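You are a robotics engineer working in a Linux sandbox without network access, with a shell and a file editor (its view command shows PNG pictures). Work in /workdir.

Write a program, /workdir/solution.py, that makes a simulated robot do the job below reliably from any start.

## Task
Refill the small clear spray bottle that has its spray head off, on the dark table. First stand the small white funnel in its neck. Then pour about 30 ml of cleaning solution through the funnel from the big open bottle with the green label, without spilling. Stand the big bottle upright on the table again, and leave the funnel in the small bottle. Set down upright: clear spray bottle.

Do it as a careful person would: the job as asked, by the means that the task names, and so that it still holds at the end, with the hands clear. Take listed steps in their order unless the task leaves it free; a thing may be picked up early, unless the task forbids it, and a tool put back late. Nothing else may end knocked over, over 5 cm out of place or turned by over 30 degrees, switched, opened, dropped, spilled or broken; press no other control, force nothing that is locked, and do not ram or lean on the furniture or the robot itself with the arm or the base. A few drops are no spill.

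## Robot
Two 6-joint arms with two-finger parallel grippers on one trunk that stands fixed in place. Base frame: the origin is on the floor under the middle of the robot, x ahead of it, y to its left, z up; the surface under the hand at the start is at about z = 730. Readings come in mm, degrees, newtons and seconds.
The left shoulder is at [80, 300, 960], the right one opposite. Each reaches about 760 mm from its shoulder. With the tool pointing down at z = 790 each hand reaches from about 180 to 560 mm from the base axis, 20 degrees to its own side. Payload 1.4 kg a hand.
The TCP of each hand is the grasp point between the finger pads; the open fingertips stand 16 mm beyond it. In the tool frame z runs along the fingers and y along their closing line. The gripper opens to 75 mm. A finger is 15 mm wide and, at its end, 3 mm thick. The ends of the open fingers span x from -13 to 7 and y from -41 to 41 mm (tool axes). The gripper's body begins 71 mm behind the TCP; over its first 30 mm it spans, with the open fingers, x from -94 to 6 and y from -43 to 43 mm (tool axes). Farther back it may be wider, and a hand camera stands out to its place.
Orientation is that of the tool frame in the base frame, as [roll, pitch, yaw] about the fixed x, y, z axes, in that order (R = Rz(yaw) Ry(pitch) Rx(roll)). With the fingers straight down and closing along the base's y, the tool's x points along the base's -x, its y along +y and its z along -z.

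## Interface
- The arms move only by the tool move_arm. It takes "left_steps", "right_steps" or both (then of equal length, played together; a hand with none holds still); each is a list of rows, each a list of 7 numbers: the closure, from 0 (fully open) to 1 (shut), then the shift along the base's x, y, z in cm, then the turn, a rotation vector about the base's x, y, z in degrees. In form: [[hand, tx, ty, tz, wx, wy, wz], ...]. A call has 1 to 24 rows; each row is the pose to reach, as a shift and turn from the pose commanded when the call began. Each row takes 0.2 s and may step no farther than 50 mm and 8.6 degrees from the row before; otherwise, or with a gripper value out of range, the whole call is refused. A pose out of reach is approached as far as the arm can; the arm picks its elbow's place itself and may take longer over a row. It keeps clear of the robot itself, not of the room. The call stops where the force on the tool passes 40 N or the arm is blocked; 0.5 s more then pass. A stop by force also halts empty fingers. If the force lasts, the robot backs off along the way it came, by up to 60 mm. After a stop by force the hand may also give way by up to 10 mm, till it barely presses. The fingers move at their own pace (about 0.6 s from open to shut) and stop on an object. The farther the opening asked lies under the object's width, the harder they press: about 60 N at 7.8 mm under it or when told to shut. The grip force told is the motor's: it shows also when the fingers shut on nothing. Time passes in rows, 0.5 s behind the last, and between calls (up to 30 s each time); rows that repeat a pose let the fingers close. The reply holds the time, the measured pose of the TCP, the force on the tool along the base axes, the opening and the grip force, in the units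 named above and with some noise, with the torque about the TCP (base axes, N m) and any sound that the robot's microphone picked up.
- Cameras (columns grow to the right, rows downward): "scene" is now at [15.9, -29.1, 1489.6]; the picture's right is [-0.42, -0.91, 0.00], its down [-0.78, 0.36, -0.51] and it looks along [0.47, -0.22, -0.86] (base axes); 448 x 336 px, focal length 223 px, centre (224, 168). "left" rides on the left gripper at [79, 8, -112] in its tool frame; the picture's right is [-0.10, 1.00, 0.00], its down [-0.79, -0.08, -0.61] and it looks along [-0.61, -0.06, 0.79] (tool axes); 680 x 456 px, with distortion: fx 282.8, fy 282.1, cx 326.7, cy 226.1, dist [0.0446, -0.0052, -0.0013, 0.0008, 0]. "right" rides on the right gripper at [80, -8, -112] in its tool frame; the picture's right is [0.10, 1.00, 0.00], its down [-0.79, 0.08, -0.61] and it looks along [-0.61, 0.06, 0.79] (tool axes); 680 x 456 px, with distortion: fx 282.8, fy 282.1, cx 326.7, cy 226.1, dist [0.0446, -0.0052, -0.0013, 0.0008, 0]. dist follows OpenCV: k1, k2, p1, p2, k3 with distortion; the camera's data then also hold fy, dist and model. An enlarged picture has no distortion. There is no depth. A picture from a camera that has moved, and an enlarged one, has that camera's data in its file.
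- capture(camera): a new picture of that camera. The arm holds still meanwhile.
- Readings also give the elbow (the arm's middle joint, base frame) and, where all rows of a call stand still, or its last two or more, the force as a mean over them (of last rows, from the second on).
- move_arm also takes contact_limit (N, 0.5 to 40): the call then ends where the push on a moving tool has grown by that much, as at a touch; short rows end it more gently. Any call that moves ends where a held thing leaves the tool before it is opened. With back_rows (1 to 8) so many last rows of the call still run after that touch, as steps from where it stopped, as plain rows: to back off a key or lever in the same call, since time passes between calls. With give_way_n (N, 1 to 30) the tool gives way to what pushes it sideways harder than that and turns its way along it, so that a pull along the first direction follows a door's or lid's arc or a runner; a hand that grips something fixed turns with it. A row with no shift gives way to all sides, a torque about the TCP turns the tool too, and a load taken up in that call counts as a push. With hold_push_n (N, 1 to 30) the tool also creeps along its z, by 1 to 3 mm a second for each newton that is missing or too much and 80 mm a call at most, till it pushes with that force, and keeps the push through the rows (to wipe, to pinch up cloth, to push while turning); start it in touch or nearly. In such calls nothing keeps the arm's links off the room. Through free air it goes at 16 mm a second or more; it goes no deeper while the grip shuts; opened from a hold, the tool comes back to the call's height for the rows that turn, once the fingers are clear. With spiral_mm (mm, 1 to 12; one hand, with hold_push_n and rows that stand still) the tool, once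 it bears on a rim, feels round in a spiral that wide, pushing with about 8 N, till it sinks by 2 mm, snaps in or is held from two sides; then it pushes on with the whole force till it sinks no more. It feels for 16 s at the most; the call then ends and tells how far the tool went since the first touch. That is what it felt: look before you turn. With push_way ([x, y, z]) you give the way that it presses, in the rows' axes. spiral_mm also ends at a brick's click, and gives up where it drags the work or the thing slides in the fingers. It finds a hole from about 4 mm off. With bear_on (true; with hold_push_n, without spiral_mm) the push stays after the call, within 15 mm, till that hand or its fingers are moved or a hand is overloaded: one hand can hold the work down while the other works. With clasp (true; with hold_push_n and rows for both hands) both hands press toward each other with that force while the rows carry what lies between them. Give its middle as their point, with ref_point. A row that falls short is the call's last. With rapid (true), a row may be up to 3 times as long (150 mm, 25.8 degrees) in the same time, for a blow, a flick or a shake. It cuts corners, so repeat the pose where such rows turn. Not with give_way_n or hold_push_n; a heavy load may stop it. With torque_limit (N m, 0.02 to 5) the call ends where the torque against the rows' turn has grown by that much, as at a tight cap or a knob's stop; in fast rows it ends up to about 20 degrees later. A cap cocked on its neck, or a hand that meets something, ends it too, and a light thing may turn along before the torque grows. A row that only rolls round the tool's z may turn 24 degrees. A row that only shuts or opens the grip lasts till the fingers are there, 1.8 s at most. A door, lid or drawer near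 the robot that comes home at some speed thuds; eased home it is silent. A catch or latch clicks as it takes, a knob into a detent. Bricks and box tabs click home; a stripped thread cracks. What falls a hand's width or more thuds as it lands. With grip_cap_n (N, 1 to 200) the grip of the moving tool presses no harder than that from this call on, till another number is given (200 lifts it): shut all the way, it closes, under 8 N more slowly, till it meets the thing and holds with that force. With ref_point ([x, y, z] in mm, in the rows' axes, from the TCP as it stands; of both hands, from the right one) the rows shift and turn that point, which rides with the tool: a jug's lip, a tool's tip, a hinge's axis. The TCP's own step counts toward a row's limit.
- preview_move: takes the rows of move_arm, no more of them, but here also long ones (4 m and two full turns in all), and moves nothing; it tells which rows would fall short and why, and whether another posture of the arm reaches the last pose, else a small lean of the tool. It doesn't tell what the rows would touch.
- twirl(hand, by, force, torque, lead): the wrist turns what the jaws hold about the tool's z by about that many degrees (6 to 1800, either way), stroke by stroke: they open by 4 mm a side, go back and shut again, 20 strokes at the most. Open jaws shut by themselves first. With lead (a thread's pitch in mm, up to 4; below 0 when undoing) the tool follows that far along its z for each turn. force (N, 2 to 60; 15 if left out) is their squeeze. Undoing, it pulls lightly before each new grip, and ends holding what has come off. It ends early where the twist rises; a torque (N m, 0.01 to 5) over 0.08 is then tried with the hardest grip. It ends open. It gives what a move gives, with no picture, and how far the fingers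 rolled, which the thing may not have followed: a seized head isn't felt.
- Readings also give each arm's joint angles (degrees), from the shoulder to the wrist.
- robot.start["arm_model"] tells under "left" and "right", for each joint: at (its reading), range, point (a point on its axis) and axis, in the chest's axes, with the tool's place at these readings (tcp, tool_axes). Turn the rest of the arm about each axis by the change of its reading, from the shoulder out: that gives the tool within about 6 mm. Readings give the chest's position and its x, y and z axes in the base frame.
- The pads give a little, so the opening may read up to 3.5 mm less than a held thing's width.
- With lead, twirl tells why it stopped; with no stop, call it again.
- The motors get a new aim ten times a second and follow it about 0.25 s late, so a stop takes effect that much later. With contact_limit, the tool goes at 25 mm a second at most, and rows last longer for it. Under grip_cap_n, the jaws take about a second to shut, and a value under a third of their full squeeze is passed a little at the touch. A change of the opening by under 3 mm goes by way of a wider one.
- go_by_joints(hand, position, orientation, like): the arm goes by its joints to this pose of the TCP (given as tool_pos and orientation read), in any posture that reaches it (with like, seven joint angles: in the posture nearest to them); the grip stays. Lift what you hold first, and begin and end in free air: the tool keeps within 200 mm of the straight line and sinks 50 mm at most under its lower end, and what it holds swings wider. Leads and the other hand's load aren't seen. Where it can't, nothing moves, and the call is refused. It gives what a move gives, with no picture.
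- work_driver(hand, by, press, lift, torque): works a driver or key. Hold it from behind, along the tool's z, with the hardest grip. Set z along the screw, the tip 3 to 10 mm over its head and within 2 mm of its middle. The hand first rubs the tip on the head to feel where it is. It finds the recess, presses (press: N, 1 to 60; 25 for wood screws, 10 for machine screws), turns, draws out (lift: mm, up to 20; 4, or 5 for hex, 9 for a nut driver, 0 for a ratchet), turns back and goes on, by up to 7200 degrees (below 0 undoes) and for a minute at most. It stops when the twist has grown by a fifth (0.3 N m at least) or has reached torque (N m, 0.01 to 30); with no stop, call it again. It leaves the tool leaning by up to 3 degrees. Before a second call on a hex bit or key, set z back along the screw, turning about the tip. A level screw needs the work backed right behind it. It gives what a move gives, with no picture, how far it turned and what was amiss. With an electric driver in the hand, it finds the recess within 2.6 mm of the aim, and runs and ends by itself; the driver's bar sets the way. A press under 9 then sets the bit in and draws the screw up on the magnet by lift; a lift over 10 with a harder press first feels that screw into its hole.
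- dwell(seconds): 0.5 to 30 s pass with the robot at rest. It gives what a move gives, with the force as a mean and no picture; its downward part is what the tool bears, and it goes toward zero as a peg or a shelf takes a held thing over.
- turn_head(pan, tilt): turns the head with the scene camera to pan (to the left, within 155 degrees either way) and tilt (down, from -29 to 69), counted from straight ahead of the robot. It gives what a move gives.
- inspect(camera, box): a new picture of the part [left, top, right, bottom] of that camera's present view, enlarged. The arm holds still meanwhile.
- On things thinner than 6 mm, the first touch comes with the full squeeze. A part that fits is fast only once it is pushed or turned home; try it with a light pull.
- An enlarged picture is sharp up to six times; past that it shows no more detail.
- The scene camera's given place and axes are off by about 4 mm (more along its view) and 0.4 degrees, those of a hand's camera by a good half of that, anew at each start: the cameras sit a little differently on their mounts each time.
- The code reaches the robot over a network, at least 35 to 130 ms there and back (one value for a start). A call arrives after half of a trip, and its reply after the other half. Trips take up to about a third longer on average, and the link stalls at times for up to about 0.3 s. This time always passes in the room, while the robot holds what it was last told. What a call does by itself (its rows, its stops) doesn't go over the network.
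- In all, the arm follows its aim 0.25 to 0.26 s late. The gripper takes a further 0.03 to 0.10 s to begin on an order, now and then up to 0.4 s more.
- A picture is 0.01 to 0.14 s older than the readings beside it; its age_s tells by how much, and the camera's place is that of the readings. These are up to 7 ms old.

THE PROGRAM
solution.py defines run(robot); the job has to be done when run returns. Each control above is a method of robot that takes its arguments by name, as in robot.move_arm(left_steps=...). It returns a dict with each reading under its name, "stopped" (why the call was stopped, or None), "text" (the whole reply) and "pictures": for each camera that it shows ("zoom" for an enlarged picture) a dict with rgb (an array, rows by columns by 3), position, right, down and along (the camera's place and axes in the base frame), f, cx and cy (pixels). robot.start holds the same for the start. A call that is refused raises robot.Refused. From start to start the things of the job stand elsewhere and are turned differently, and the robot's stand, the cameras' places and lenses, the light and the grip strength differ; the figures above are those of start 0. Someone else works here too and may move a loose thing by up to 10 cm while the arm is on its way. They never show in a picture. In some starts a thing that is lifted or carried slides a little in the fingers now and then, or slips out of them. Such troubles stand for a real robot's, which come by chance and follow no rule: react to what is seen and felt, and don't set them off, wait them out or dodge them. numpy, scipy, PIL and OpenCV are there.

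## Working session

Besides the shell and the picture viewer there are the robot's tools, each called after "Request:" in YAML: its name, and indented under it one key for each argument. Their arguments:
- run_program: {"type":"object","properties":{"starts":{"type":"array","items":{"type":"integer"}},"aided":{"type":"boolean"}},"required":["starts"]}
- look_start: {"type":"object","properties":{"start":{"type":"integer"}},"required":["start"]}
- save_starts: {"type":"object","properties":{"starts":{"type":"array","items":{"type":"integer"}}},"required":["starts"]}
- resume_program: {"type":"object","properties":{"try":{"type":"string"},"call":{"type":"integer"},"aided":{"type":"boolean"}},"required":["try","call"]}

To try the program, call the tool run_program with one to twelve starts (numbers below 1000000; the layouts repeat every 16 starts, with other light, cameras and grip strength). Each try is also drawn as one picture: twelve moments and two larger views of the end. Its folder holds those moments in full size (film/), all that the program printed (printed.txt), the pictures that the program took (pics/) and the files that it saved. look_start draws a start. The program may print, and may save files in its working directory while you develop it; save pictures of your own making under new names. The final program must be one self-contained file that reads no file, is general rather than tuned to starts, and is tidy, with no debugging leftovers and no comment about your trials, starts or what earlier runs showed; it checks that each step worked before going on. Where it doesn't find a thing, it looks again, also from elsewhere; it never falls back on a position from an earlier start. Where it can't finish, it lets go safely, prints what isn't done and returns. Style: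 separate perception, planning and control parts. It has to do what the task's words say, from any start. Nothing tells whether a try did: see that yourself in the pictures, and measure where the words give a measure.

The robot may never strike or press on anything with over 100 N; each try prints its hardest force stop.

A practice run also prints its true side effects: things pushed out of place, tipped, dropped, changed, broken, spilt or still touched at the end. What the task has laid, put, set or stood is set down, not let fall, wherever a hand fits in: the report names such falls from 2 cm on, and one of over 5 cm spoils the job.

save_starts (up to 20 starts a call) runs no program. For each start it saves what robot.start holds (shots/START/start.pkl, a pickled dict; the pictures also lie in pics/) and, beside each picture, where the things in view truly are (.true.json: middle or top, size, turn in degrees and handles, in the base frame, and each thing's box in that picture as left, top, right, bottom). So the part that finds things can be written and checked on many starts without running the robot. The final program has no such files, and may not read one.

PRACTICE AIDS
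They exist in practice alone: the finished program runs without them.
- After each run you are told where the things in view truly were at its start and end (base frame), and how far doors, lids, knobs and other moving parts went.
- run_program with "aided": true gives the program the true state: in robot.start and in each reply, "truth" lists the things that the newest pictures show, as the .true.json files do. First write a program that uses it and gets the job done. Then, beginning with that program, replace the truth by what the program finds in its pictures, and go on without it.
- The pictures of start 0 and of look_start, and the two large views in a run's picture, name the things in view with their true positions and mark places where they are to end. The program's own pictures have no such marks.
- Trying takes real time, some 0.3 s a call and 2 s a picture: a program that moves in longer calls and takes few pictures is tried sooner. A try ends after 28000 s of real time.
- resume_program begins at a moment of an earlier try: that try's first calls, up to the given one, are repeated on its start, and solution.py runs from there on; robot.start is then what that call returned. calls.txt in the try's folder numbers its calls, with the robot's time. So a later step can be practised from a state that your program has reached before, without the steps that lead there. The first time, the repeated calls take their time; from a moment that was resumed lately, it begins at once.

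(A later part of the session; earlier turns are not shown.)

```bash
cd /workdir; cat src/a_head.py src/b_fit.py
```

```text
"""Stand the funnel in the open spray bottle and pour 30 ml of solution through it.

Units are millimetres and degrees; places are in the robot's base frame.
The file has four parts: perception, planning, control and the job itself.
"""
from contextlib import suppress
from dataclasses import dataclass, replace
from itertools import chain

import cv2
import numpy as np
from scipy import ndimage
from scipy.spatial import cKDTree
from scipy.spatial.transform import Rotation

TABLE_Z = 730.0
UP = np.array([0.0, 0.0, 1.0])


def unit(v):
    v = np.asarray(v, float)
    return v / np.maximum(np.linalg.norm(v, axis=-1, keepdims=True), 1e-9)


def turn(vector):
    """Rotation matrix of a rotation vector."""
    return Rotation.from_rotvec(np.asarray(vector, float), degrees=True).as_matrix()


def turn_vector(matrix):
    return Rotation.from_matrix(matrix).as_rotvec(degrees=True)


def turn_between(a, b):
    """Rotation vector of the shortest turn that takes direction a to direction b."""
    return unit(np.cross(a, b)) * angle_between(a, b)


def angle_between(a, b):
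    return float(np.degrees(np.arctan2(np.linalg.norm(np.cross(a, b)), np.dot(a, b))))


def heading(yaw):
    return np.array([np.cos(np.radians(yaw)), np.sin(np.radians(yaw)), 0.0])


def yaw_of(v):
    return float(np.degrees(np.arctan2(v[1], v[0])))


def across(axis):
    """Two unit vectors square to an axis and to each other."""
    first = unit(np.cross(axis, np.eye(3)[np.argmin(np.abs(axis))]))
    return first, np.cross(axis, first)


@dataclass
class Pose:
    """A rigid frame: its origin and its axes (columns)."""
    p: np.ndarray
    R: np.ndarray

    def out(self, local):
        return np.asarray(local, float) @ self.R.T + self.p

    def into(self, point):
        return (np.asarray(point, float) - self.p) @ self.R

    def shifted(self, shift):
        return Pose(self.p + shift, self.R)

    def turned(self, vector, about):
        R = turn(vector)
        return Pose(about + R @ (self.p - about), R @ self.R)

    def near(self, other, distance, angle):
        return np.linalg.norm(self.p - other.p) < distance and np.linalg.norm(turn_vector(self.R @ other.R.T)) < angle

    def toward(self, other, part):
        return Pose(self.p + part * (other.p - self.p), turn(part * turn_vector(other.R @ self.R.T)) @ self.R)


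@dataclass
class Place:
    """Where a round thing is: the middle of its foot and the way of its axis."""
    foot: np.ndarray
    axis: np.ndarray

    def at(self, height):
        return self.foot + height * self.axis

    @property
    def upright(self):
        return self.axis[2] > 0.9

    def out_of(self, frame):
        return Place(frame.out(self.foot), frame.R @ self.axis)

    def into(self, frame):
        return Place(frame.into(self.foot), self.axis @ frame.R)


def standing(xy):
    return Place(np.array([xy[0], xy[1], TABLE_Z]), UP)


def tool_axes(yaw, pitch):
    """Axes of a tool that heads along yaw and points down by pitch, its fingers level."""
    return turn([0, 0, yaw]) @ turn([0, pitch - 90, 0]) @ np.diag([-1.0, 1.0, -1.0])


# ======================================================================================
# Perception
# ======================================================================================

class View:
    """An enlarged (and so undistorted) picture with its camera."""

    def __init__(self, picture):
        self.rgb = np.asarray(picture["rgb"], np.float32)
        self.size = self.rgb.shape[1::-1]
        axes = np.array([picture["right"], picture["down"], picture["along"]], float).T
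        self.frame = Pose(np.array(picture["position"], float), Rotation.from_matrix(axes).as_matrix())
        self.f = float(picture["f"])
        self.centre = np.array([picture["cx"], picture["cy"]], float) - 0.5
        self.hidden = np.zeros(self.rgb.shape[:2], np.uint8)
        self._tones = {}

    def project(self, points):
        local = self.frame.into(points)
        return self.centre + self.f * local[..., :2] / np.maximum(local[..., 2:], 1.0)

    def ray(self, pixels):
        flat = (np.asarray(pixels, float) - self.centre) / self.f
        return unit(np.concatenate([flat, np.ones_like(flat[..., :1])], -1) @ self.frame.R.T)

    def on_level(self, pixels, z):
        ray = self.ray(pixels)
        return self.frame.p + ray * ((z - self.frame.p[2]) / np.minimum(ray[..., 2:], -1e-3))

    def scale(self, point):
        """Pixels to the millimetre at a point."""
        return self.f / max(self.frame.into(point)[2], 1.0)

    def hide(self, points, margin=0.0):
        """Marks the hull of some points as covered by something else."""
        local = self.frame.into(points)
        points = points[local[:, 2] > 15]
        if len(points) > 2:
            hull = cv2.convexHull(np.clip(self.project(points), -2e4, 2e4).astype(np.int32))
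            cv2.fillConvexPoly(self.hidden, hull, 1)
            width = int(2 * margin * self.scale(points.mean(0)))
            if width > 0:
                cv2.polylines(self.hidden, [hull], True, 1, width)

    def hide_balls(self, centres, radii):
        for centre, radius in zip(centres, radii):
            way = centre - self.frame.p
            if self.frame.into(centre)[2] > radius + 15:
                self.hide(circle(centre, unit(way), radius, 16))

    def sees(self, pixels, border=2):
        inside = np.all((pixels >= border) & (pixels <= np.array(self.size) - 1 - border), -1)
        return inside & (sample(self.hidden, pixels, cv2.INTER_NEAREST) == 0)

    def tones(self, blur):
        """Log brightness and the green-to-red tint, in which the table is lowest."""
        if blur not in self._tones:
            logs = np.log(cv2.GaussianBlur(self.rgb, (0, 0), blur) + 12)
            self._tones[blur] = np.dstack([logs @ np.float32([0.25, 0.65, 0.1]), logs[..., 1] - logs[..., 0]])
        return self._tones[blur]


def joined(tiles, overview):
    """One view from rows of views that lie edge to edge, each brought to the overview's exposure."""
    def exposed(tile):
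        low, high = np.round(overview.project(tile.frame.p + tile.ray([(0, 0), tile.size]) * 1000)).astype(int).clip(0)
        return tile.rgb * np.median(overview.rgb[low[1]:high[1], low[0]:high[0]] + 1, (0, 1)) / np.median(tile.rgb + 1, (0, 1))

    view = tiles[0][0]
    view.rgb = np.vstack([np.hstack([exposed(tile) for tile in row]) for row in tiles]).astype(np.float32)
    view.size, view.hidden = view.rgb.shape[1::-1], np.zeros(view.rgb.shape[:2], np.uint8)
    return view


def sample(image, pixels, method=cv2.INTER_LINEAR):
    """Values of an image at an array of pixel places."""
    flat = np.asarray(pixels, np.float32).reshape(-1, 2)
    padded = np.pad(flat, ((0, 1024 - len(flat) % 1024), (0, 0))).reshape(-1, 1024, 2)
    values = cv2.remap(image, padded, None, method, borderMode=cv2.BORDER_REPLICATE)
    return values.reshape(-1, *image.shape[2:])[:len(flat)].reshape(np.shape(pixels)[:-1] + image.shape[2:])


def circle(centre, axis, radius, count):
    first, second = across(axis)
    angles = np.linspace(0, 2 * np.pi, count, endpoint=False)[:, None]
    return centre + radius * (np.cos(angles) * first + np.sin(angles) * second)


def bottle_profile(radius, heel, shoulder, neck_radius, neck_foot):
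    """(radius, height) along a bottle's body: round heel, straight wall, round shoulder."""
    angles = np.radians(np.linspace(0, 90, 9))
    foot = np.c_[radius - heel + heel * np.sin(angles), heel - heel * np.cos(angles)][::2]
    top = np.c_[neck_radius + (radius - neck_radius) * np.cos(angles), shoulder + (neck_foot - shoulder) * np.sin(angles)]
    return np.vstack([foot, top])


class Shape:
    """A round thing as convex parts from its foot up; seen from above, a part hides those below it.

    A part is a profile of (radius, height) and the rings that show on it.
    A ring with a radius below zero is lighter outside than inside. Edges below the lowest height are left out.
    """

    def __init__(self, name, *parts, lowest=-1.0):
        self.name, self.lowest = name, lowest
        self.parts = [(np.array(profile, float), rings) for profile, rings in parts]
        self.profile = np.vstack([profile for profile, _ in self.parts])
        self.radius, self.height = self.profile.max(0)

    def surface(self, place, profile=None, count=12):
        profile = self.profile if profile is None else np.asarray(profile, float)
        spokes = circle(0, place.axis, 1, count)
        return (place.foot + profile[:, None, :1] * spokes + profile[:, None, 1:] * place.axis).reshape(-1, 3)

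    def loop(self, view, place, profile):
        """The closed border of a convex piece in a view, as points and as pixels."""
        points = self.surface(place, profile, 72)
        pixels = view.project(points)
        hull = cv2.convexHull(pixels.astype(np.float32), returnPoints=False)[:, 0]
        return points[np.r_[hull, hull[0]]], pixels[np.r_[hull, hull[0]]]

    def outline(self, view, place, count=160):
        """Points of the edges that the thing shows in a view, with their outward normals there."""
        borders = [self.loop(view, place, profile) for profile, _ in self.parts]
        loops = [(index, None, *border) for index, border in enumerate(borders)]
        loops += [(index, ring, *self.loop(view, place, [ring])) for index, (_, rings) in enumerate(self.parts) for ring in rings]
        step = sum(np.linalg.norm(np.diff(loop[3], axis=0), axis=1).sum() for loop in loops) / count
        margin = 0.5 * view.scale(place.foot)
        all_points, all_normals = [], []
        for index, ring, points, pixels in loops:
            sides = np.diff(pixels, axis=0)
            run = np.r_[0, np.cumsum(np.linalg.norm(sides, axis=1))]
            marks = np.arange(0, run[-1], max(step, 1e-3))
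            side = np.searchsorted(run, marks, "right") - 1
            part = ((marks - run[side]) / np.maximum(run[side + 1] - run[side], 1e-9))[:, None]
            spots = points[side] * (1 - part) + points[side + 1] * part
            normals = unit(sides[side][:, ::-1] * [1, -1]) * (np.sign(ring[0]) if ring else 1)
            keep = np.abs(depth_inside(borders[index][1], view.project(spots))) > (margin if ring else -1)
            keep &= (spots - place.foot) @ place.axis > self.lowest
            for _, border in borders[index + 1:]:
                keep &= depth_inside(border, view.project(spots)) < -margin
            all_points.append(spots[keep])
            all_normals.append(normals[keep])
        return np.vstack(all_points), np.vstack(all_normals)

    def hide(self, view, place, margin=1.0):
        for profile, _ in self.parts:
            view.hide(self.surface(place, profile, 24), margin)


def hide_nearer(view, things, place):
    """Marks as covered those of some (shape, place) that are nearer to the camera than a place."""
    for shape, other in things:
        if np.linalg.norm(other.foot - view.frame.p) < np.linalg.norm(place.foot - view.frame.p):
            shape.hide(view, other, 2.0)


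def depth_inside(border, points):
    """How far flat points lie inside a closed convex border (below zero outside)."""
    normals = unit(np.diff(border, axis=0)[:, ::-1] * [1, -1])
    return np.min(np.sum(border[:-1] * normals, 1) - points @ normals.T, axis=-1)


SEAT = 68.0  # height of the funnel's tip in the spray bottle
SMALL_BODY = (bottle_profile(19.15, 5, 68, 8.7, 80), [(18.2, 1.2), (-14.9, 1.0)])
CONE = np.array([(5.8, 24), (25.7, 53.2), (26.15, 60)])

FUNNEL = Shape("funnel", ([(5.2, 0), (5.8, 24)], []), (CONE, [(26.3, 60)]))
SMALL = Shape("spray bottle", SMALL_BODY, ([(9.9, 80.7), (9.1, 91.5), (8.7, 94)], []))
READY = Shape("spray bottle with the funnel", SMALL_BODY, (CONE + [0, SEAT], [(26.3, 60 + SEAT)]))
READY_BOTTLE, READY_FUNNEL = Shape("bottle's body", READY.parts[0]), Shape("funnel's cone", READY.parts[1])
FILLED_BOTTLE = Shape("filled bottle's body", (SMALL_BODY[0], []))  # liquid hides the rings of the foot
BIG = Shape("solution bottle", (bottle_profile(32, 5.7, 118.2, 10.5, 139.5), []), ([(11.9, 140.5), (11, 153), (10.35, 155.5)], []))
BIG_SIDES = Shape("solution bottle's sides", *BIG.parts, lowest=5.0)  # the foot is easily taken for the liquid's edge
LABEL = (15.5, 66.5)  # between these heights the solution bottle is green
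CAPPED = Shape("capped bottle", (bottle_profile(16, 3, 69, 8.5, 78), [(15, 1.5)]), ([(10.5, 80), (10.5, 93), (5.5, 113)], []))


class Fingertips:
    """The outer edges of both fingers as the hand's own camera sees them, to be fitted like a shape."""

    name, height = "fingertips", 0.0
    EDGE = [(1.7, 16.0), (2.7, 14.6), (3.5, 11.8), (5.0, 3.2), (7.4, -10.0)]

    def __init__(self, tool, opening):
        edge = np.array(self.EDGE)
        marks = np.interp(np.arange(30), [0, 4, 8, 18, 29], np.arange(5))
        y, z = (np.interp(marks, np.arange(5), column) for column in edge.T)
        self.points = np.vstack([tool.out(np.c_[np.full(30, 5.0), side * (opening / 2 + y), z]) for side in (-1, 1)])
        self.place = Place(self.points.mean(0), UP)

    def outline(self, view, place, count=None):
        points = self.points + place.foot - self.place.foot
        edges = view.project(points).reshape(2, -1, 2)
        normals = unit(np.gradient(edges, axis=1)[..., ::-1] * [1, -1])
        inward = np.sign(np.sum(normals[:, -1] * (edges[::-1, -1] - edges[:, -1]), 1))
        return points, (normals * inward[:, None, None]).reshape(-1, 2)


def edge_strength(tones, slope, blur):
    """How much a change of tones, per pixel outward, looks like a thing's border: 0 to 1.

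    The things are lighter than the table and darker than the walls.
    """
    bright, tint = -slope[..., 0] * blur, -slope[..., 1] * blur
    step = np.maximum(bright, -bright * np.clip(2 * tones[..., 0] - 8.9, 0.5, 1.2)) + 1.5 * np.clip(tint, -0.005, 0.03)
    step = np.maximum(step, 0)
    return step ** 2 / (step ** 2 + 0.045 ** 2), step


EDGE_WAYS = np.array([heading(yaw)[:2] for yaw in range(0, 360, 20)], np.float32)
UNSEEN = 0.3


def edge_maps(view, shrink, spread):
    """For each way that a border may face, how much each pixel of a shrunk view looks like one."""
    tones = cv2.resize(view.tones(0.8 / shrink), None, fx=shrink, fy=shrink, interpolation=cv2.INTER_AREA)
    slopes = np.stack(np.gradient(tones, axis=(1, 0)), -1)
    free = cv2.resize(view.hidden, tones.shape[1::-1], interpolation=cv2.INTER_NEAREST) == 0
    maps = [cv2.dilate(edge_strength(tones, slopes @ way, 1.0)[0], np.ones((spread, spread))) for way in EDGE_WAYS]
    return np.where(free, maps, np.float32(UNSEEN))


def search(view, shape, guess, reach, distances=(1.0,)):
    """Slides a thing's outline over a view, up to reach from a guess. Returns a place for each distance, the best first."""
    middle = guess.at(shape.height / 2)
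    shrink = min(1.0, 1.1 / view.scale(middle))
    span = int(reach * view.scale(middle) * shrink) + 1
    maps = np.pad(edge_maps(view, shrink, 2), ((0, 0), (2 * span,) * 2, (2 * span,) * 2), constant_values=UNSEEN)
    found = []
    for distance in distances:
        place = Place(guess.foot + (distance - 1) * (middle - view.frame.p), guess.axis)
        points, normals = shape.outline(view, place, 110)
        pixels = np.round((view.project(points) + 0.5) * shrink).astype(int) + span
        total = np.zeros((2 * span + 1, 2 * span + 1), np.float32)
        for (u, v), way in zip(pixels, np.argmax(normals @ EDGE_WAYS.T, 1)):
            window = maps[way, max(v, 0):v + 2 * span + 1, max(u, 0):u + 2 * span + 1]
            total += window if window.shape == total.shape and min(u, v) >= 0 else UNSEEN
        v, u = np.unravel_index(np.argmax(total), total.shape)
        shift = np.array([u - span, v - span, 0]) / shrink / view.scale(place.at(shape.height / 2))
        found.append((total[v, u] / len(points), Place(place.foot + view.frame.R @ shift, guess.axis)))
    return [place for _, place in sorted(found, key=lambda pair: -pair[0])]


@dataclass
class Sighting:
    """A fitted place, the share of the outline in sight and the share of that found as edges."""
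    place: Place
    seen: float
    match: float

    @property
    def good(self):
        return self.seen > 0.25 and self.match > 0.5

    def will_do(self, shape):
        """Good enough for a thing whose place is nearly known; the solution bottle's clear top hardly shows."""
        return self.seen > 0.25 and self.match > (0.38 if shape is BIG else 0.5)

    @property
    def weight(self):
        """The match, marked down where much is hidden."""
        return self.match * min(self.seen + 0.3, 1)


def locate(view, shape, guess, reach, lean=4.0):
    """Finds a thing that lies within reach of a guess and leans from it by about so much at most."""
    count = int(reach / np.linalg.norm(guess.at(shape.height / 2) - view.frame.p) / 0.035)
    first, *others = search(view, shape, guess, reach, 1 + 0.03 * np.arange(-count, count + 1))
    sightings = []
    for start, loose in ((first, 2.0), (first, 5.0), (guess, 4.0), *((other, 4.0) for other in others)):
        if len(sightings) < 3 or max(sighting.match for sighting in sightings) < 0.75:
            sightings.append(fit(view, shape, start, guess, max(reach / 2, 5), lean, loose))
    return judged(view, shape, max(sightings, key=lambda sighting: sighting.match))


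def fit_apart(view, ready):
    """Sightings of the spray bottle and of the funnel, which may lean in its neck, from their common place."""
    hidden, view.hidden = view.hidden, view.hidden.copy()
    funnel = fit(view, READY_FUNNEL, ready, ready, 3, 5, loose=3.0)
    READY_FUNNEL.hide(view, funnel.place)
    bottle = fit(view, READY_BOTTLE, ready, ready, 3, 2, loose=1.5)
    if bottle.match < 0.75:
        bottle = fit(view, FILLED_BOTTLE, ready, ready, 3, 2, loose=1.5)
    view.hidden = hidden
    return bottle, funnel


def label_slide(view, place):
    """How far along its axis the solution bottle's green label shows from where a place has it."""
    heights = np.arange(LABEL[0] - 30, LABEL[1] + 30, 0.5)
    near = unit(np.cross(np.cross(place.axis, view.frame.p - place.foot), place.axis))
    spokes = turn(np.arange(-66, 67, 2)[:, None] * place.axis) @ near
    pixels = view.project(place.foot + BIG.radius * spokes + heights[:, None, None] * place.axis)
    tint, seen = view.tones(0.8)[..., 1], view.sees(pixels)
    green = seen & (sample(tint, pixels) > np.percentile(tint[::8, ::8], 40) + 0.16)
    columns = green.mean(0) > 0.08
    if columns.sum() < 3:
        return 0.0
    votes = np.minimum(green[:, columns].sum(1), 2) - 0.7 * (seen[:, columns].mean(1) > 0.7)
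    slides = np.arange(-30, 30.1, 0.5)
    return slides[np.argmax(np.convolve(votes, np.ones(int(2 * np.ptp(LABEL))), "valid") - 0.04 * np.abs(slides))]


def fit_held(view, shape, guess, shift_sd, tilt_sd, loose):
    """A sighting of a thing in the fingers. There the solution bottle's ends hardly show, but its label does."""
    if shape is not BIG:
        return fit(view, shape, guess, guess, shift_sd, tilt_sd, loose)
    for _ in range(2):
        sighting = fit(view, BIG_SIDES, guess, guess, shift_sd, tilt_sd, loose)
        slide = label_slide(view, sighting.place)
        guess = Place(sighting.place.at(slide), sighting.place.axis)
        if abs(slide) < 3:
            break
    return replace(sighting, place=guess)


def likeliest_hold(sightings, before, pads):
    """The best of some sightings of a held thing, which turns between the pads sooner than it shifts across them."""
    def score(sighting):
        shift = sighting.place.at((pads - before.foot) @ before.axis) - before.foot
        in_sight = min(sighting.seen / max(sightings[0].seen, 1e-3), 1)
        return sighting.match * in_sight - 0.025 * np.linalg.norm(np.cross(shift, before.axis))

    return max(sightings, key=score)


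def judged(view, shape, sighting):
    """A sighting whose match allows for a funnel that leans in the neck, but not for one that is missing."""
    if shape is not READY:
        return sighting
    bottle, funnel = fit_apart(view, sighting.place)
    match = max(sighting.match, (bottle.match + funnel.match) / 2)
    return replace(sighting, match=min(match, funnel.match + 0.2) if funnel.seen > 0.25 else match)


def fit(view, shape, start, prior, shift_sd, tilt_sd, loose=2.5):
    """Moves a thing's outline from start onto the edges of a view, held weakly to a prior place."""
    place = start
    stiffness = 1 / np.r_[np.broadcast_to(shift_sd, 3), np.radians([tilt_sd] * 3)] ** 2
    scale = view.scale(start.at(shape.height / 2))
    seen = match = 0.0
    for width in np.r_[np.geomspace(max(loose * scale, 1.5), 1.0, 9), 0.8, 0.8]:
        points, normals = shape.outline(view, place)
        pixels = view.project(points)
        keep = view.sees(pixels)
        seen = keep.mean()
        if keep.sum() < 15:
            return Sighting(place, seen, 0.0)
        points, normals, pixels = points[keep], normals[keep], pixels[keep]
        offsets, strength = edges_along(view, pixels, normals, width)
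        likely = strength * np.exp(-0.5 * (offsets / width) ** 2)
        chosen = np.argmax(likely, 1)[:, None]
        miss = np.take_along_axis(offsets, chosen, 1)[:, 0]
        weight = np.take_along_axis(likely, chosen, 1)[:, 0]
        match = float(np.mean(np.max(np.minimum(2 * strength, 1) * (np.abs(offsets) < max(1.0, 0.35 * scale)), 1)))
        local = view.frame.into(points)
        pull = np.c_[normals, -np.sum(normals * local[:, :2], 1) / local[:, 2]] * (view.f / local[:, 2:])
        pull = pull @ view.frame.R.T
        middle = place.at(shape.height / 2)
        jacobian = np.c_[pull, np.cross(points - middle, pull)]
        weight = weight / (1.5 * width) ** 2
        back = np.r_[prior.at(shape.height / 2) - middle, np.cross(place.axis, prior.axis)]
        step = np.linalg.solve((jacobian.T * weight) @ jacobian + np.diag(stiffness),
                               jacobian.T @ (weight * miss) + stiffness * back)
        axis = turn(np.degrees(step[3:])) @ place.axis
        place = Place(middle + step[:3] - axis * shape.height / 2, axis)
    return Sighting(place, float(seen), match)


def edges_along(view, pixels, normals, width):
    """Edges on lines through pixels along normals: their offsets and strengths (0 between edges)."""
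    blur = 0.8 if width < 3 else 1.6
    steps = np.arange(-np.ceil(2.5 * width) - 2, np.ceil(2.5 * width) + 3)
    sideways = normals[:, ::-1] * [1, -1]
    lines = pixels[:, None] + steps[:, None] * normals[:, None]
    tones = sum(sample(view.tones(blur), lines + side * sideways[:, None]) for side in (-1.5, 0, 1.5)) / 3
    strength, step = edge_strength(tones, np.gradient(tones, axis=1), blur + 0.4)
    step = step * np.exp(tones[..., 0])
    before, here, after = step[:, :-2], step[:, 1:-1], step[:, 2:]
    peak = (here >= before) & (here > after) & view.sees(lines[:, 1:-1], 0)
    offsets = steps[1:-1] + np.clip(0.5 * (before - after) / np.minimum(before - 2 * here + after, -1e-9), -0.5, 0.5)
    return offsets, strength[:, 1:-1] * peak
```

```bash
cd /workdir; cat src/c_survey.py src/d_kin.py
```

```text
PLACE_SD = np.array([5.0, 5.0, 2.0])  # how far a thing may seem off its spot for each degree of doubt


def closed_hull(points):
    hull = cv2.approxPolyDP(cv2.convexHull(np.asarray(points, np.float32)), 6.0, True)
    hull = cv2.convexHull(hull)[:, 0].astype(float)
    return np.vstack([hull, hull[:1]])


def table_outline(overview):
    """The closed border (x, y) of the dark table top as far as it shows."""
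    bright = overview.tones(1.0)[..., 0]
    free = overview.hidden == 0
    dark_level, light_level = np.percentile(bright[free], [12, 92])
    dark = ndimage.binary_opening((bright < 0.62 * dark_level + 0.38 * light_level) & free, iterations=3)
    labels, _ = ndimage.label(dark)
    rows, columns = np.nonzero(labels == 1 + np.argmax(np.bincount(labels[dark], minlength=2)[1:]))
    return closed_hull(overview.on_level(np.c_[columns, rows], TABLE_Z)[:, :2])


def scan_table(view, maps, shape, places, count):
    """The best few places for a thing within 20 mm of some places on the table."""
    steps = np.arange(-20, 20, 2.5)
    shifts = np.stack(np.meshgrid(steps, steps, [0.0]), -1).reshape(-1, 3)
    found = []
    for place in places:
        points, normals = shape.outline(view, place, 80)
        pixels = np.round(view.project(points + shifts[:, None])).astype(int)
        u, v = np.clip(pixels, 0, np.array(view.size) - 1).transpose(2, 0, 1)
        ways = np.argmax(normals @ EDGE_WAYS.T, 1)
        crosswise = sum(maps[(ways + aside) % len(EDGE_WAYS), v, u] for aside in (-5, 5))  # high in any busy pattern
        scores = np.mean(maps[ways, v, u] - 0.25 * crosswise, 1)
        found.append((scores.max(), Place(place.foot + shifts[np.argmax(scores)], place.axis)))
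    best = []
    for _, place in sorted(found, key=lambda pair: -pair[0]):
        rivals = [other for other in best if np.linalg.norm(place.at(shape.height / 2) - other.at(shape.height / 2)) < 45]
        if len(rivals) < 2 and all(np.linalg.norm(place.foot - other.foot) > 15 for other in rivals):
            best.append(place)
        if len(best) == count:
            break
    return best


def spots_near(view, marked, spots, height, reach, least):
    """Those of some spots near which, at a height over the table, more than a few marked pixels lie."""
    rows, columns = np.nonzero((marked & (view.hidden == 0))[::4, ::4])
    points = view.on_level(4 * np.c_[columns, rows], TABLE_Z + height)[:, :2]
    return [spot for spot in spots if np.sum(np.linalg.norm(points - spot, axis=1) < reach) > least]


def lying(xy, yaw):
    """The place of a funnel that lies on its side, its middle over xy and its mouth toward yaw."""
    axis = turn([0, 0, yaw]) @ turn([0, 69.5, 0]) @ UP
    return Place(np.array([xy[0], xy[1], TABLE_Z + 15.5]) - 30 * axis, axis)


def lying_funnel(view, maps, spots, doubt):
    """The best sighting of a funnel on its side near some spots."""
    bright = view.tones(1.5)[..., 0]
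    spots = spots_near(view, bright > np.percentile(bright[view.hidden == 0], 15) + 0.7, spots, 20, 50, 8)
    places = scan_table(view, maps, FUNNEL, [lying(spot, yaw) for spot in spots for yaw in range(0, 360, 20)], 30)
    return max((fit(view, FUNNEL, place, place, doubt * PLACE_SD, 8, 3.0) for place in places),
               key=lambda sighting: sighting.weight, default=None)


def with_one_funnel(view, trials):
    """Drops the trials that go against the better guess: the funnel stands in the spray bottle, or it doesn't."""
    cones = [fit_apart(view, sighting.place)[1] for shape, sighting in trials if shape is READY and sighting.match > 0.45]
    on_table = max((sighting.match for shape, sighting in trials if shape is FUNNEL), default=0)
    seated = any(cone.good and cone.match > max(on_table, 0.6) for cone in cones)
    return [trial for trial in trials if trial[0] not in ((FUNNEL, SMALL) if seated else (READY,))]


def things_on_table(view, spots, shapes, doubt):
    """(shape, place) of what is near some spots. The best matches are taken first and hide what is behind them."""
    maps = edge_maps(view, 1.0, 3)
    spots = spots_near(view, maps.max(0) > 0.75, spots, 40, 55, 3)
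    trials = with_one_funnel(view, [
        (shape, fit(view, shape, place, place, doubt * PLACE_SD, doubt, 2.0)) for shape in shapes
        for place in scan_table(view, maps, shape, map(standing, spots), 6 if shape is CAPPED else 3)])
    if max((sighting.match for shape, sighting in trials if shape is FUNNEL), default=1) < 0.8:
        on_side = lying_funnel(view, maps, spots, doubt)
        trials += [(FUNNEL, on_side)] if on_side else []
    things, robot_hides = [], view.hidden
    for shape, first in sorted(trials, key=lambda trial: -trial[1].weight):
        foot, view.hidden = first.place.foot, robot_hides.copy()
        taken = any(np.linalg.norm(place.foot - foot) < 22 or other is shape is not CAPPED for other, place in things)
        if taken or first.match < 0.45:
            continue
        hide_nearer(view, things, first.place)
        sighting = judged(view, shape, fit(view, shape, first.place, first.place, doubt * PLACE_SD, doubt, 1.0))
        if sighting.seen > 0.3 and sighting.match > max(0.6, 1.1 - sighting.seen):
            things.append((shape, sighting.place))
    for shape, place in things:
        shape.hide(view, place, 2.0)
    return [(shape, standing(place.foot) if place.upright else lying(place.at(30), yaw_of(place.axis))) for shape, place in things]


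def litter(view, table):
    """Spots (x, y) where something light or coloured lies on the table."""
    tones = view.tones(1.5)[::3, ::3]
    plain = ndimage.median_filter(tones[::4, ::4], (13, 13, 1))
    odd = tones - cv2.resize(plain, tones.shape[1::-1])
    rows, columns = np.nonzero(((odd[..., 0] > 0.7) | (np.abs(odd[..., 1]) > 0.3)) & (view.hidden[::3, ::3] == 0))
    spots = view.on_level(3 * np.c_[columns, rows], TABLE_Z + 12)[:, :2]
    cells, counts = np.unique(np.round(spots[depth_inside(table, spots) > 12] / 14), axis=0, return_counts=True)
    return 14 * cells[counts > 3]


@dataclass
class Scene:
    """The table's border, what is on it as (shape, place), and spots of low litter."""
    table: np.ndarray
    things: list
    litter: np.ndarray

    def place_of(self, shape):
        return next((place for other, place in self.things if other is shape), None)

    def without(self, *shapes):
        return Scene(self.table, [thing for thing in self.things if thing[0] not in shapes], self.litter)

    def including(self, shape, place):
        return Scene(self.table, self.without(shape).things + [(shape, place)], self.litter)

    def missing(self):
        needed = (FUNNEL, SMALL, BIG) if self.place_of(READY) is None else (BIG,)
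        return {shape for shape in needed if self.place_of(shape) is None}

    def completed(self, other):
        """With the missing things that another scene has, in the stead of what they were taken for."""
        things, litter = self.things, self.litter
        for shape, place in other.things:
            wanted = shape in self.missing() or (shape is READY and self.missing() - {BIG})
            apart = [np.linalg.norm(known.at(30) - place.at(30)) > kind.radius + 15 for kind, known in things]
            if wanted and all(clear or kind is not BIG for clear, (kind, _) in zip(apart, things)):
                things = [thing for clear, thing in zip(apart, things) if clear] + [(shape, place)]
                litter = litter[np.linalg.norm(litter - place.at(30)[:2], axis=1) > 60]
        return Scene(self.table, things, litter)


def read_scene(view, table, shapes, doubt=1.0):
    """What a large view shows on the table; doubt is by how many degrees the camera's pose may be off."""
    spots = np.stack(np.meshgrid(np.arange(130, 950, 40.0), np.arange(-900, 901, 40.0)), -1).reshape(-1, 2)
    things = things_on_table(view, spots[depth_inside(table, spots) > -60], (*shapes, CAPPED), doubt)
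    return Scene(table, things, litter(view, table))


class Gauge:
    """Reads the level in the spray bottle: the far edge of what has turned yellow since a first view."""

    RADIUS, FLOOR, ML_PER_MM = 16.3, 3.5, 1.02  # of the bottle's inside
    FAINTEST = 0.028  # least change of the green-to-blue tint that counts as liquid

    def __init__(self, view, place, known_ml):
        known = self.FLOOR + known_ml / self.ML_PER_MM if known_ml else 0.0
        away = unit(np.cross(np.cross(place.axis, place.foot - view.frame.p), place.axis))
        spokes = turn(np.arange(-39, 40, 3)[:, None] * place.axis) @ away
        self.heights = np.arange(known - 6, 72, 0.25)
        self.beginnings = np.count_nonzero(self.heights <= 1.3 * known)
        self.points = place.foot + self.RADIUS * spokes + self.heights[:, None, None] * place.axis
        self.first = self.yellow(view)

    def yellow(self, view):
        logs = np.log(sample(cv2.GaussianBlur(view.rgb, (0, 0), 1), view.project(self.points)) + 8)
        return logs[..., 1] - logs[..., 2]

    def stretch(self, excess):
        """The stretch of heights with the greatest sum that begins about the first view's level, as a slice."""
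        sums = np.r_[0, np.cumsum(excess)]
        gains = np.triu(sums - sums[:self.beginnings, None])
        return slice(*np.unravel_index(np.argmax(gains), gains.shape))

    def level(self, view):
        """The level in mm, or 0 where no new liquid shows."""
        change = np.median(self.yellow(view) - self.first, axis=1)
        liquid = change[self.stretch(change - self.FAINTEST)]
        if np.sum(liquid - self.FAINTEST) < 8 * self.FAINTEST:
            return 0.0
        half = max(0.5 * np.median(liquid[-60:]), self.FAINTEST)
        return float(self.heights[self.stretch(change - half).stop - 1])

    def content(self, view):
        """What the bottle holds in ml, or 0 where no new liquid shows."""
        return max(self.ML_PER_MM * (self.level(view) - self.FLOOR), 0.0)


# ======================================================================================
# Planning
# ======================================================================================

JOINTS = [0, 1, 3, 4, 5, 6]
FULL_OPENING = 75.0
LITTER_HEIGHT = 28.0
ROOMY = 28.0  # clearance beyond which more is no better
LEAST_SLACK = 7.0  # an arm that is stretched farther swings and overshoots
BEAM = (np.array([-75.0, -415.0, 820.0]), np.array([157.0, 415.0, 892.0]))
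MAST = np.array([[-35.0, 0.0, z, 45.0] for z in range(900, 1500, 60)])

# A finger from its tip to its root: z, lowest x and thickness in the tool frame.
FINGER = np.array([[16, -7, 3], [4, -14, 5], [-10, -28, 8], [-24, -44, 13], [-40, -66, 19], [-54, -97, 24], [-70, -97, 24]], float)
FINGER_EDGE = 6.0


def hand_balls(opening):
    """Balls (x, y, z, radius) that cover the hand in the tool frame, the fingers first."""
    balls = []
    for z, low, thickness in (FINGER[1:] + FINGER[:-1]) / 2:
        radius = max(thickness / 2, 4) + 1.5
        for x in np.linspace(low + radius, FINGER_EDGE - radius, int((FINGER_EDGE - low) / radius / 1.8) + 1):
            balls += [(x, side * (opening + thickness) / 2, z, radius) for side in (-1, 1)]
    balls += [(x, y, -82, 16) for x in (-83, -58, -33, -8) for y in (-30, 0, 30)]
    balls += [(-44, 0, -112, 31), (-44, 0, -140, 31), (-44, 0, -165, 36), (86, 0, -120, 26)]
    balls += [(x, 0, -120, 12) for x in (0, 20, 40, 60)]
    return np.array(balls, float)


def finger_hulls(opening):
    """Convex pieces of the fingers and of the gripper's front, in the tool frame."""
    hulls = [np.array([[x, y, z] for x in (-97, 6) for y in (-62, 62) for z in (-66, -92)], float)]
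    for side in (-1, 1):
        for pair in zip(FINGER, FINGER[1:]):
            hulls.append(np.array([[x, side * (opening / 2 + y), z]
                                   for z, low, thickness in pair for x in (low, FINGER_EDGE) for y in (0, thickness)]))
    return hulls


def thing_balls(shape, place):
    """Balls that cover a round thing."""
    balls = []
    for part, _ in shape.parts:
        low, high = part[0, 1], part[-1, 1]
        for height in np.linspace(low + 4, high - 4, int((high - low) / 18) + 2):
            radius = np.interp(height, part[:, 1], part[:, 0])
            ring = shape.surface(place, [(radius - 5, height)], 8) if radius > 11 else [place.at(height)]
            balls += [(*point, 6 if radius > 11 else radius) for point in ring]
    return np.array(balls)


class Arm:
    """Kinematics of one arm; every method takes many postures at once."""

    def __init__(self, start, side):
        self.side, model = side, start["arm_model"][side]
        chest = Pose(np.array(start["chest position"], float), np.array(start["chest axes"], float).T)
        self.zero = np.array(model["at"], float)[JOINTS]
        self.limits = np.array(model["range"], float)[JOINTS]
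        self.pivots = chest.out(model["point"])[JOINTS]
        self.axes = unit(np.array(model["axis"], float)[JOINTS] @ chest.R.T)
        self.tool = Pose(chest.out(model["tcp"]), Rotation.from_matrix(chest.R @ np.array(model["tool_axes"]).T).as_matrix())
        self.base = self.pivots[0]

    def chain(self, joints):
        """The tool's origins and axes, and each joint's pivot and axis."""
        joints = np.atleast_2d(joints)
        R, shift = np.tile(np.eye(3), (len(joints), 1, 1)), np.zeros((len(joints), 3))
        pivots, axes = [], []
        for pivot, axis, angle in zip(self.pivots, self.axes, (joints - self.zero).T):
            pivots.append(R @ pivot + shift)
            axes.append(R @ axis)
            R = R @ turn(angle[:, None] * axis)
            shift = pivots[-1] - R @ pivot
        return R @ self.tool.p + shift, R @ self.tool.R, np.stack(pivots, 1), np.stack(axes, 1)

    def poses(self, joints):
        return [Pose(p, R) for p, R in zip(*self.chain(joints)[:2])]

    def solve(self, poses, seed=None):
        """Joint angles for poses, and whether each pose is reached."""
        want_p, want_R = np.array([pose.p for pose in poses]), np.array([pose.R for pose in poses])
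        joints = np.tile([0.0, 20.0, 100.0, 20.0, 90.0, 0.0] if seed is None else seed, (len(poses), 1))
        if seed is None:
            way = want_p + want_R @ [-44, 0, -165] - self.base
            joints[:, 0] = np.degrees(np.arctan2(way[:, 1], way[:, 0])) * self.axes[0, 2]
        miss = np.full(len(poses), np.inf)
        for _ in range(30):
            busy = miss > 0.01
            if not busy.any():
                break
            p, R, pivots, axes = self.chain(joints[busy])
            error = np.c_[want_p[busy] - p, 200 * np.radians(turn_vector(want_R[busy] @ R.transpose(0, 2, 1)))]
            miss[busy] = np.linalg.norm(error, axis=1)
            slopes = np.concatenate([np.cross(axes, p[:, None] - pivots), 200 * axes], 2)
            step = np.degrees(np.linalg.solve(slopes @ slopes.transpose(0, 2, 1) + 25 * np.eye(6), slopes @ error[..., None])[..., 0])
            step /= np.maximum(np.abs(step).max(1, keepdims=True) / 25, 1)
            joints[busy] = np.clip(joints[busy] + step, *self.limits.T)
        return joints, miss < 0.5

    def slack(self, joints):
        """How much farther the wrist could go before the elbow is straight."""
        shoulder, elbow, wrist = self.chain(joints)[2][:, 1:4].transpose(1, 0, 2)
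        return np.linalg.norm([elbow - shoulder, wrist - elbow], axis=-1).sum(0) - np.linalg.norm(wrist - shoulder, axis=-1)

    def leeway(self, joints):
        """The room, in mm of the hand's way, before a joint's limit, a straight wrist or a straight elbow."""
        limits = self.limits + [[0, 0], [0, 0], [22, 0], [0, 0], [15, -15], [0, 0]]
        return np.minimum(2.5 * np.minimum(joints - limits[:, 0], limits[:, 1] - joints).min(-1), self.slack(joints) - LEAST_SLACK)

    def within_reach(self, pose, seed):
        """A pose, drawn a little toward the shoulder if it would stretch the arm too far."""
        poses = [pose.shifted(distance * unit(self.pivots[1] - pose.p)) for distance in range(30)]
        joints, reached = self.solve(poses, seed)
        return poses[np.argmax(reached & (self.slack(joints) > LEAST_SLACK))]

    def balls(self, joints, tool_balls):
        """Centres and radii of balls that cover the hand, what it holds and the arm's links."""
        p, R, pivots, axes = self.chain(joints)
        wrist = p + R @ [-44, 0, -165]
        outward = unit(np.cross(axes[:, 3], pivots[:, 3] - wrist))
        outward *= np.sign(np.sum(outward * (pivots[:, 4] - wrist), 1))[:, None]
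        links = [wrist + 35 * outward, wrist + 65 * outward]
        links += [pivots[:, 3] + part * (pivots[:, 2] - pivots[:, 3]) for part in np.linspace(0, 1, 6)]
        links += [pivots[:, 2] + part * (pivots[:, 1] - pivots[:, 2]) for part in (0.2, 0.4, 0.6)]
        centres = np.concatenate([p[:, None] + tool_balls[:, :3] @ R.transpose(0, 2, 1), np.stack(links, 1)], 1)
        return centres, np.r_[tool_balls[:, 3], 38, 38, 40, 38, 38, 38, 42, 48, 42, 36, 36]

    def body(self, joints, tool_balls):
        """The balls (x, y, z, radius) of all the postures together, without the small ones."""
        centres, radii = self.balls(joints, tool_balls[(tool_balls[:, 3] > 10) | (tool_balls[:, 2] > 0)])
        return np.c_[centres.reshape(-1, 3), np.tile(radii, len(centres))]

    def gap_to_upper_arm(self, joints, points):
        pivots = self.chain(joints)[2]
        shoulder, bone = pivots[:, None, 1], pivots[:, None, 2] - pivots[:, None, 1]
        part = np.clip(np.sum((points - shoulder) * bone, -1) / np.sum(bone ** 2, -1), 0, 1)
        return np.minimum(np.linalg.norm(points - shoulder - part[..., None] * bone, axis=-1) - 40,
                          np.linalg.norm(points - self.base, axis=-1) - 65)


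def room_border(table, robot_balls):
    """Where walls can't be: over the table, a little round it, and where the robot already is."""
    ring = circle(0, UP, 1, 12)[:, :2]
    beam = [(x, y) for x in (BEAM[0][0], BEAM[1][0]) for y in (BEAM[0][1], BEAM[1][1])]
    robot = robot_balls[:, None, :2] + (robot_balls[:, None, 3:] + 40) * ring
    return closed_hull(np.vstack([(table[:, None] + 70 * ring).reshape(-1, 2), beam, robot.reshape(-1, 2)]))


def gap_to_cylinder(side, over):
    return np.hypot(np.maximum(side, 0), np.maximum(over, 0)) + np.minimum(np.maximum(side, over), 0)


def gap_to_things(things, points):
    gap = np.full(points.shape[:-1], 999.0)
    for shape, place in things:
        side = np.linalg.norm(points[..., :2] - place.at(shape.height / 2)[:2], axis=-1) - (0 if place.upright else 13)
        for radius, height in (profile.max(0) for profile, _ in shape.parts):
            gap = np.minimum(gap, gap_to_cylinder(side - radius, points[..., 2] - place.foot[2] - height))
    return gap


def gap_to_balls(balls, points):
    squares = np.sum(points ** 2, -1)[..., None] - 2 * points @ balls[:, :3].T + np.sum(balls[:, :3] ** 2, 1)
    return (np.sqrt(np.maximum(squares, 0)) - balls[:, 3]).min(-1)


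@dataclass
class Space:
    """One arm, the balls that ride on its tool, and all that it has to keep clear of.

    The held thing may meet the table and the thing named as target.
    Shunned poses are those in which something has gone wrong; courses with less than the least gap don't count.
    """
    arm: Arm
    scene: Scene
    room: np.ndarray
    other_arm: np.ndarray
    hand: np.ndarray
    held: np.ndarray = None
    target: Shape = None
    shunned: tuple = ()
    least_gap: float = 6.0

    def gap_to_surroundings(self, scene, points):
        gap = np.linalg.norm(np.maximum(np.maximum(BEAM[0] - points, points - BEAM[1]), 0), axis=-1)
        gap = np.minimum(gap, np.minimum(depth_inside(self.room, points[..., :2]), gap_to_things(scene.things, points)))
        gap = np.minimum(gap, gap_to_balls(np.vstack([MAST, self.other_arm + [0, 0, 0, 16]]), points))
        low = points[..., 2] < TABLE_Z + 110
        if low.any() and len(scene.litter):
            side = cKDTree(scene.litter).query(points[low][:, :2])[0] - 8
            gap[low] = np.minimum(gap[low], gap_to_cylinder(side, points[low][:, 2] - TABLE_Z - LITTER_HEIGHT))
        return gap

    def gap(self, joints):
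        """The least clearance in each posture."""
        held = np.zeros((0, 4)) if self.held is None else self.held
        centres, radii = self.arm.balls(joints, np.vstack([held, self.hand]))
        load, links = centres[:, :len(held)], centres[:, len(held):]
        gaps = np.c_[self.gap_to_surroundings(self.scene.without(self.target), load),
                     np.minimum(self.gap_to_surroundings(self.scene, links), links[..., 2] - TABLE_Z)]
        riders = len(held) + len(self.hand)
        gaps[:, :riders] = np.minimum(gaps[:, :riders], self.arm.gap_to_upper_arm(joints, centres[:, :riders]))
        return (gaps - radii).min(1)

    def rate(self, courses):
        """For each course of poses its least clearance, or less where a joint is near its end; and the postures."""
        if not courses:
            return [], []
        joints, reached = self.arm.solve([pose for course in courses for pose in course])
        room = np.where(reached, self.arm.leeway(joints), 0).reshape(len(courses), -1).min(1)
        room, joints = np.where(room > 0, room, -np.inf), joints.reshape(len(courses), -1, 6)
        for index in np.flatnonzero(room > 0):
            room[index] = min(room[index], self.gap(joints[index]).min())
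            if any(pose.near(other, 60, 20) for other in self.shunned for pose in courses[index]):
                room[index] = min(room[index], np.clip(room[index], 15, ROOMY) - 8)
        return room, joints


def straight(arm, poses, seed=None, step=15.0):
    """Joint angles along straight lines through poses, or None where the arm can't follow them."""
    dense = [poses[0]]
    for first, second in zip(poses, poses[1:]):
        length = max(np.linalg.norm(second.p - first.p), 3 * np.linalg.norm(turn_vector(second.R @ first.R.T)))
        dense += [first.toward(second, part) for part in np.linspace(0, 1, int(length / step) + 2)[1:]]
    joints, reached = arm.solve(dense, seed)
    return joints if reached.all() and np.abs(np.diff(joints, axis=0)).max() < 25 else None


def joint_line(first, second):
    return np.linspace(first, second, int(np.abs(second - first).max() / 2.5) + 2)
```

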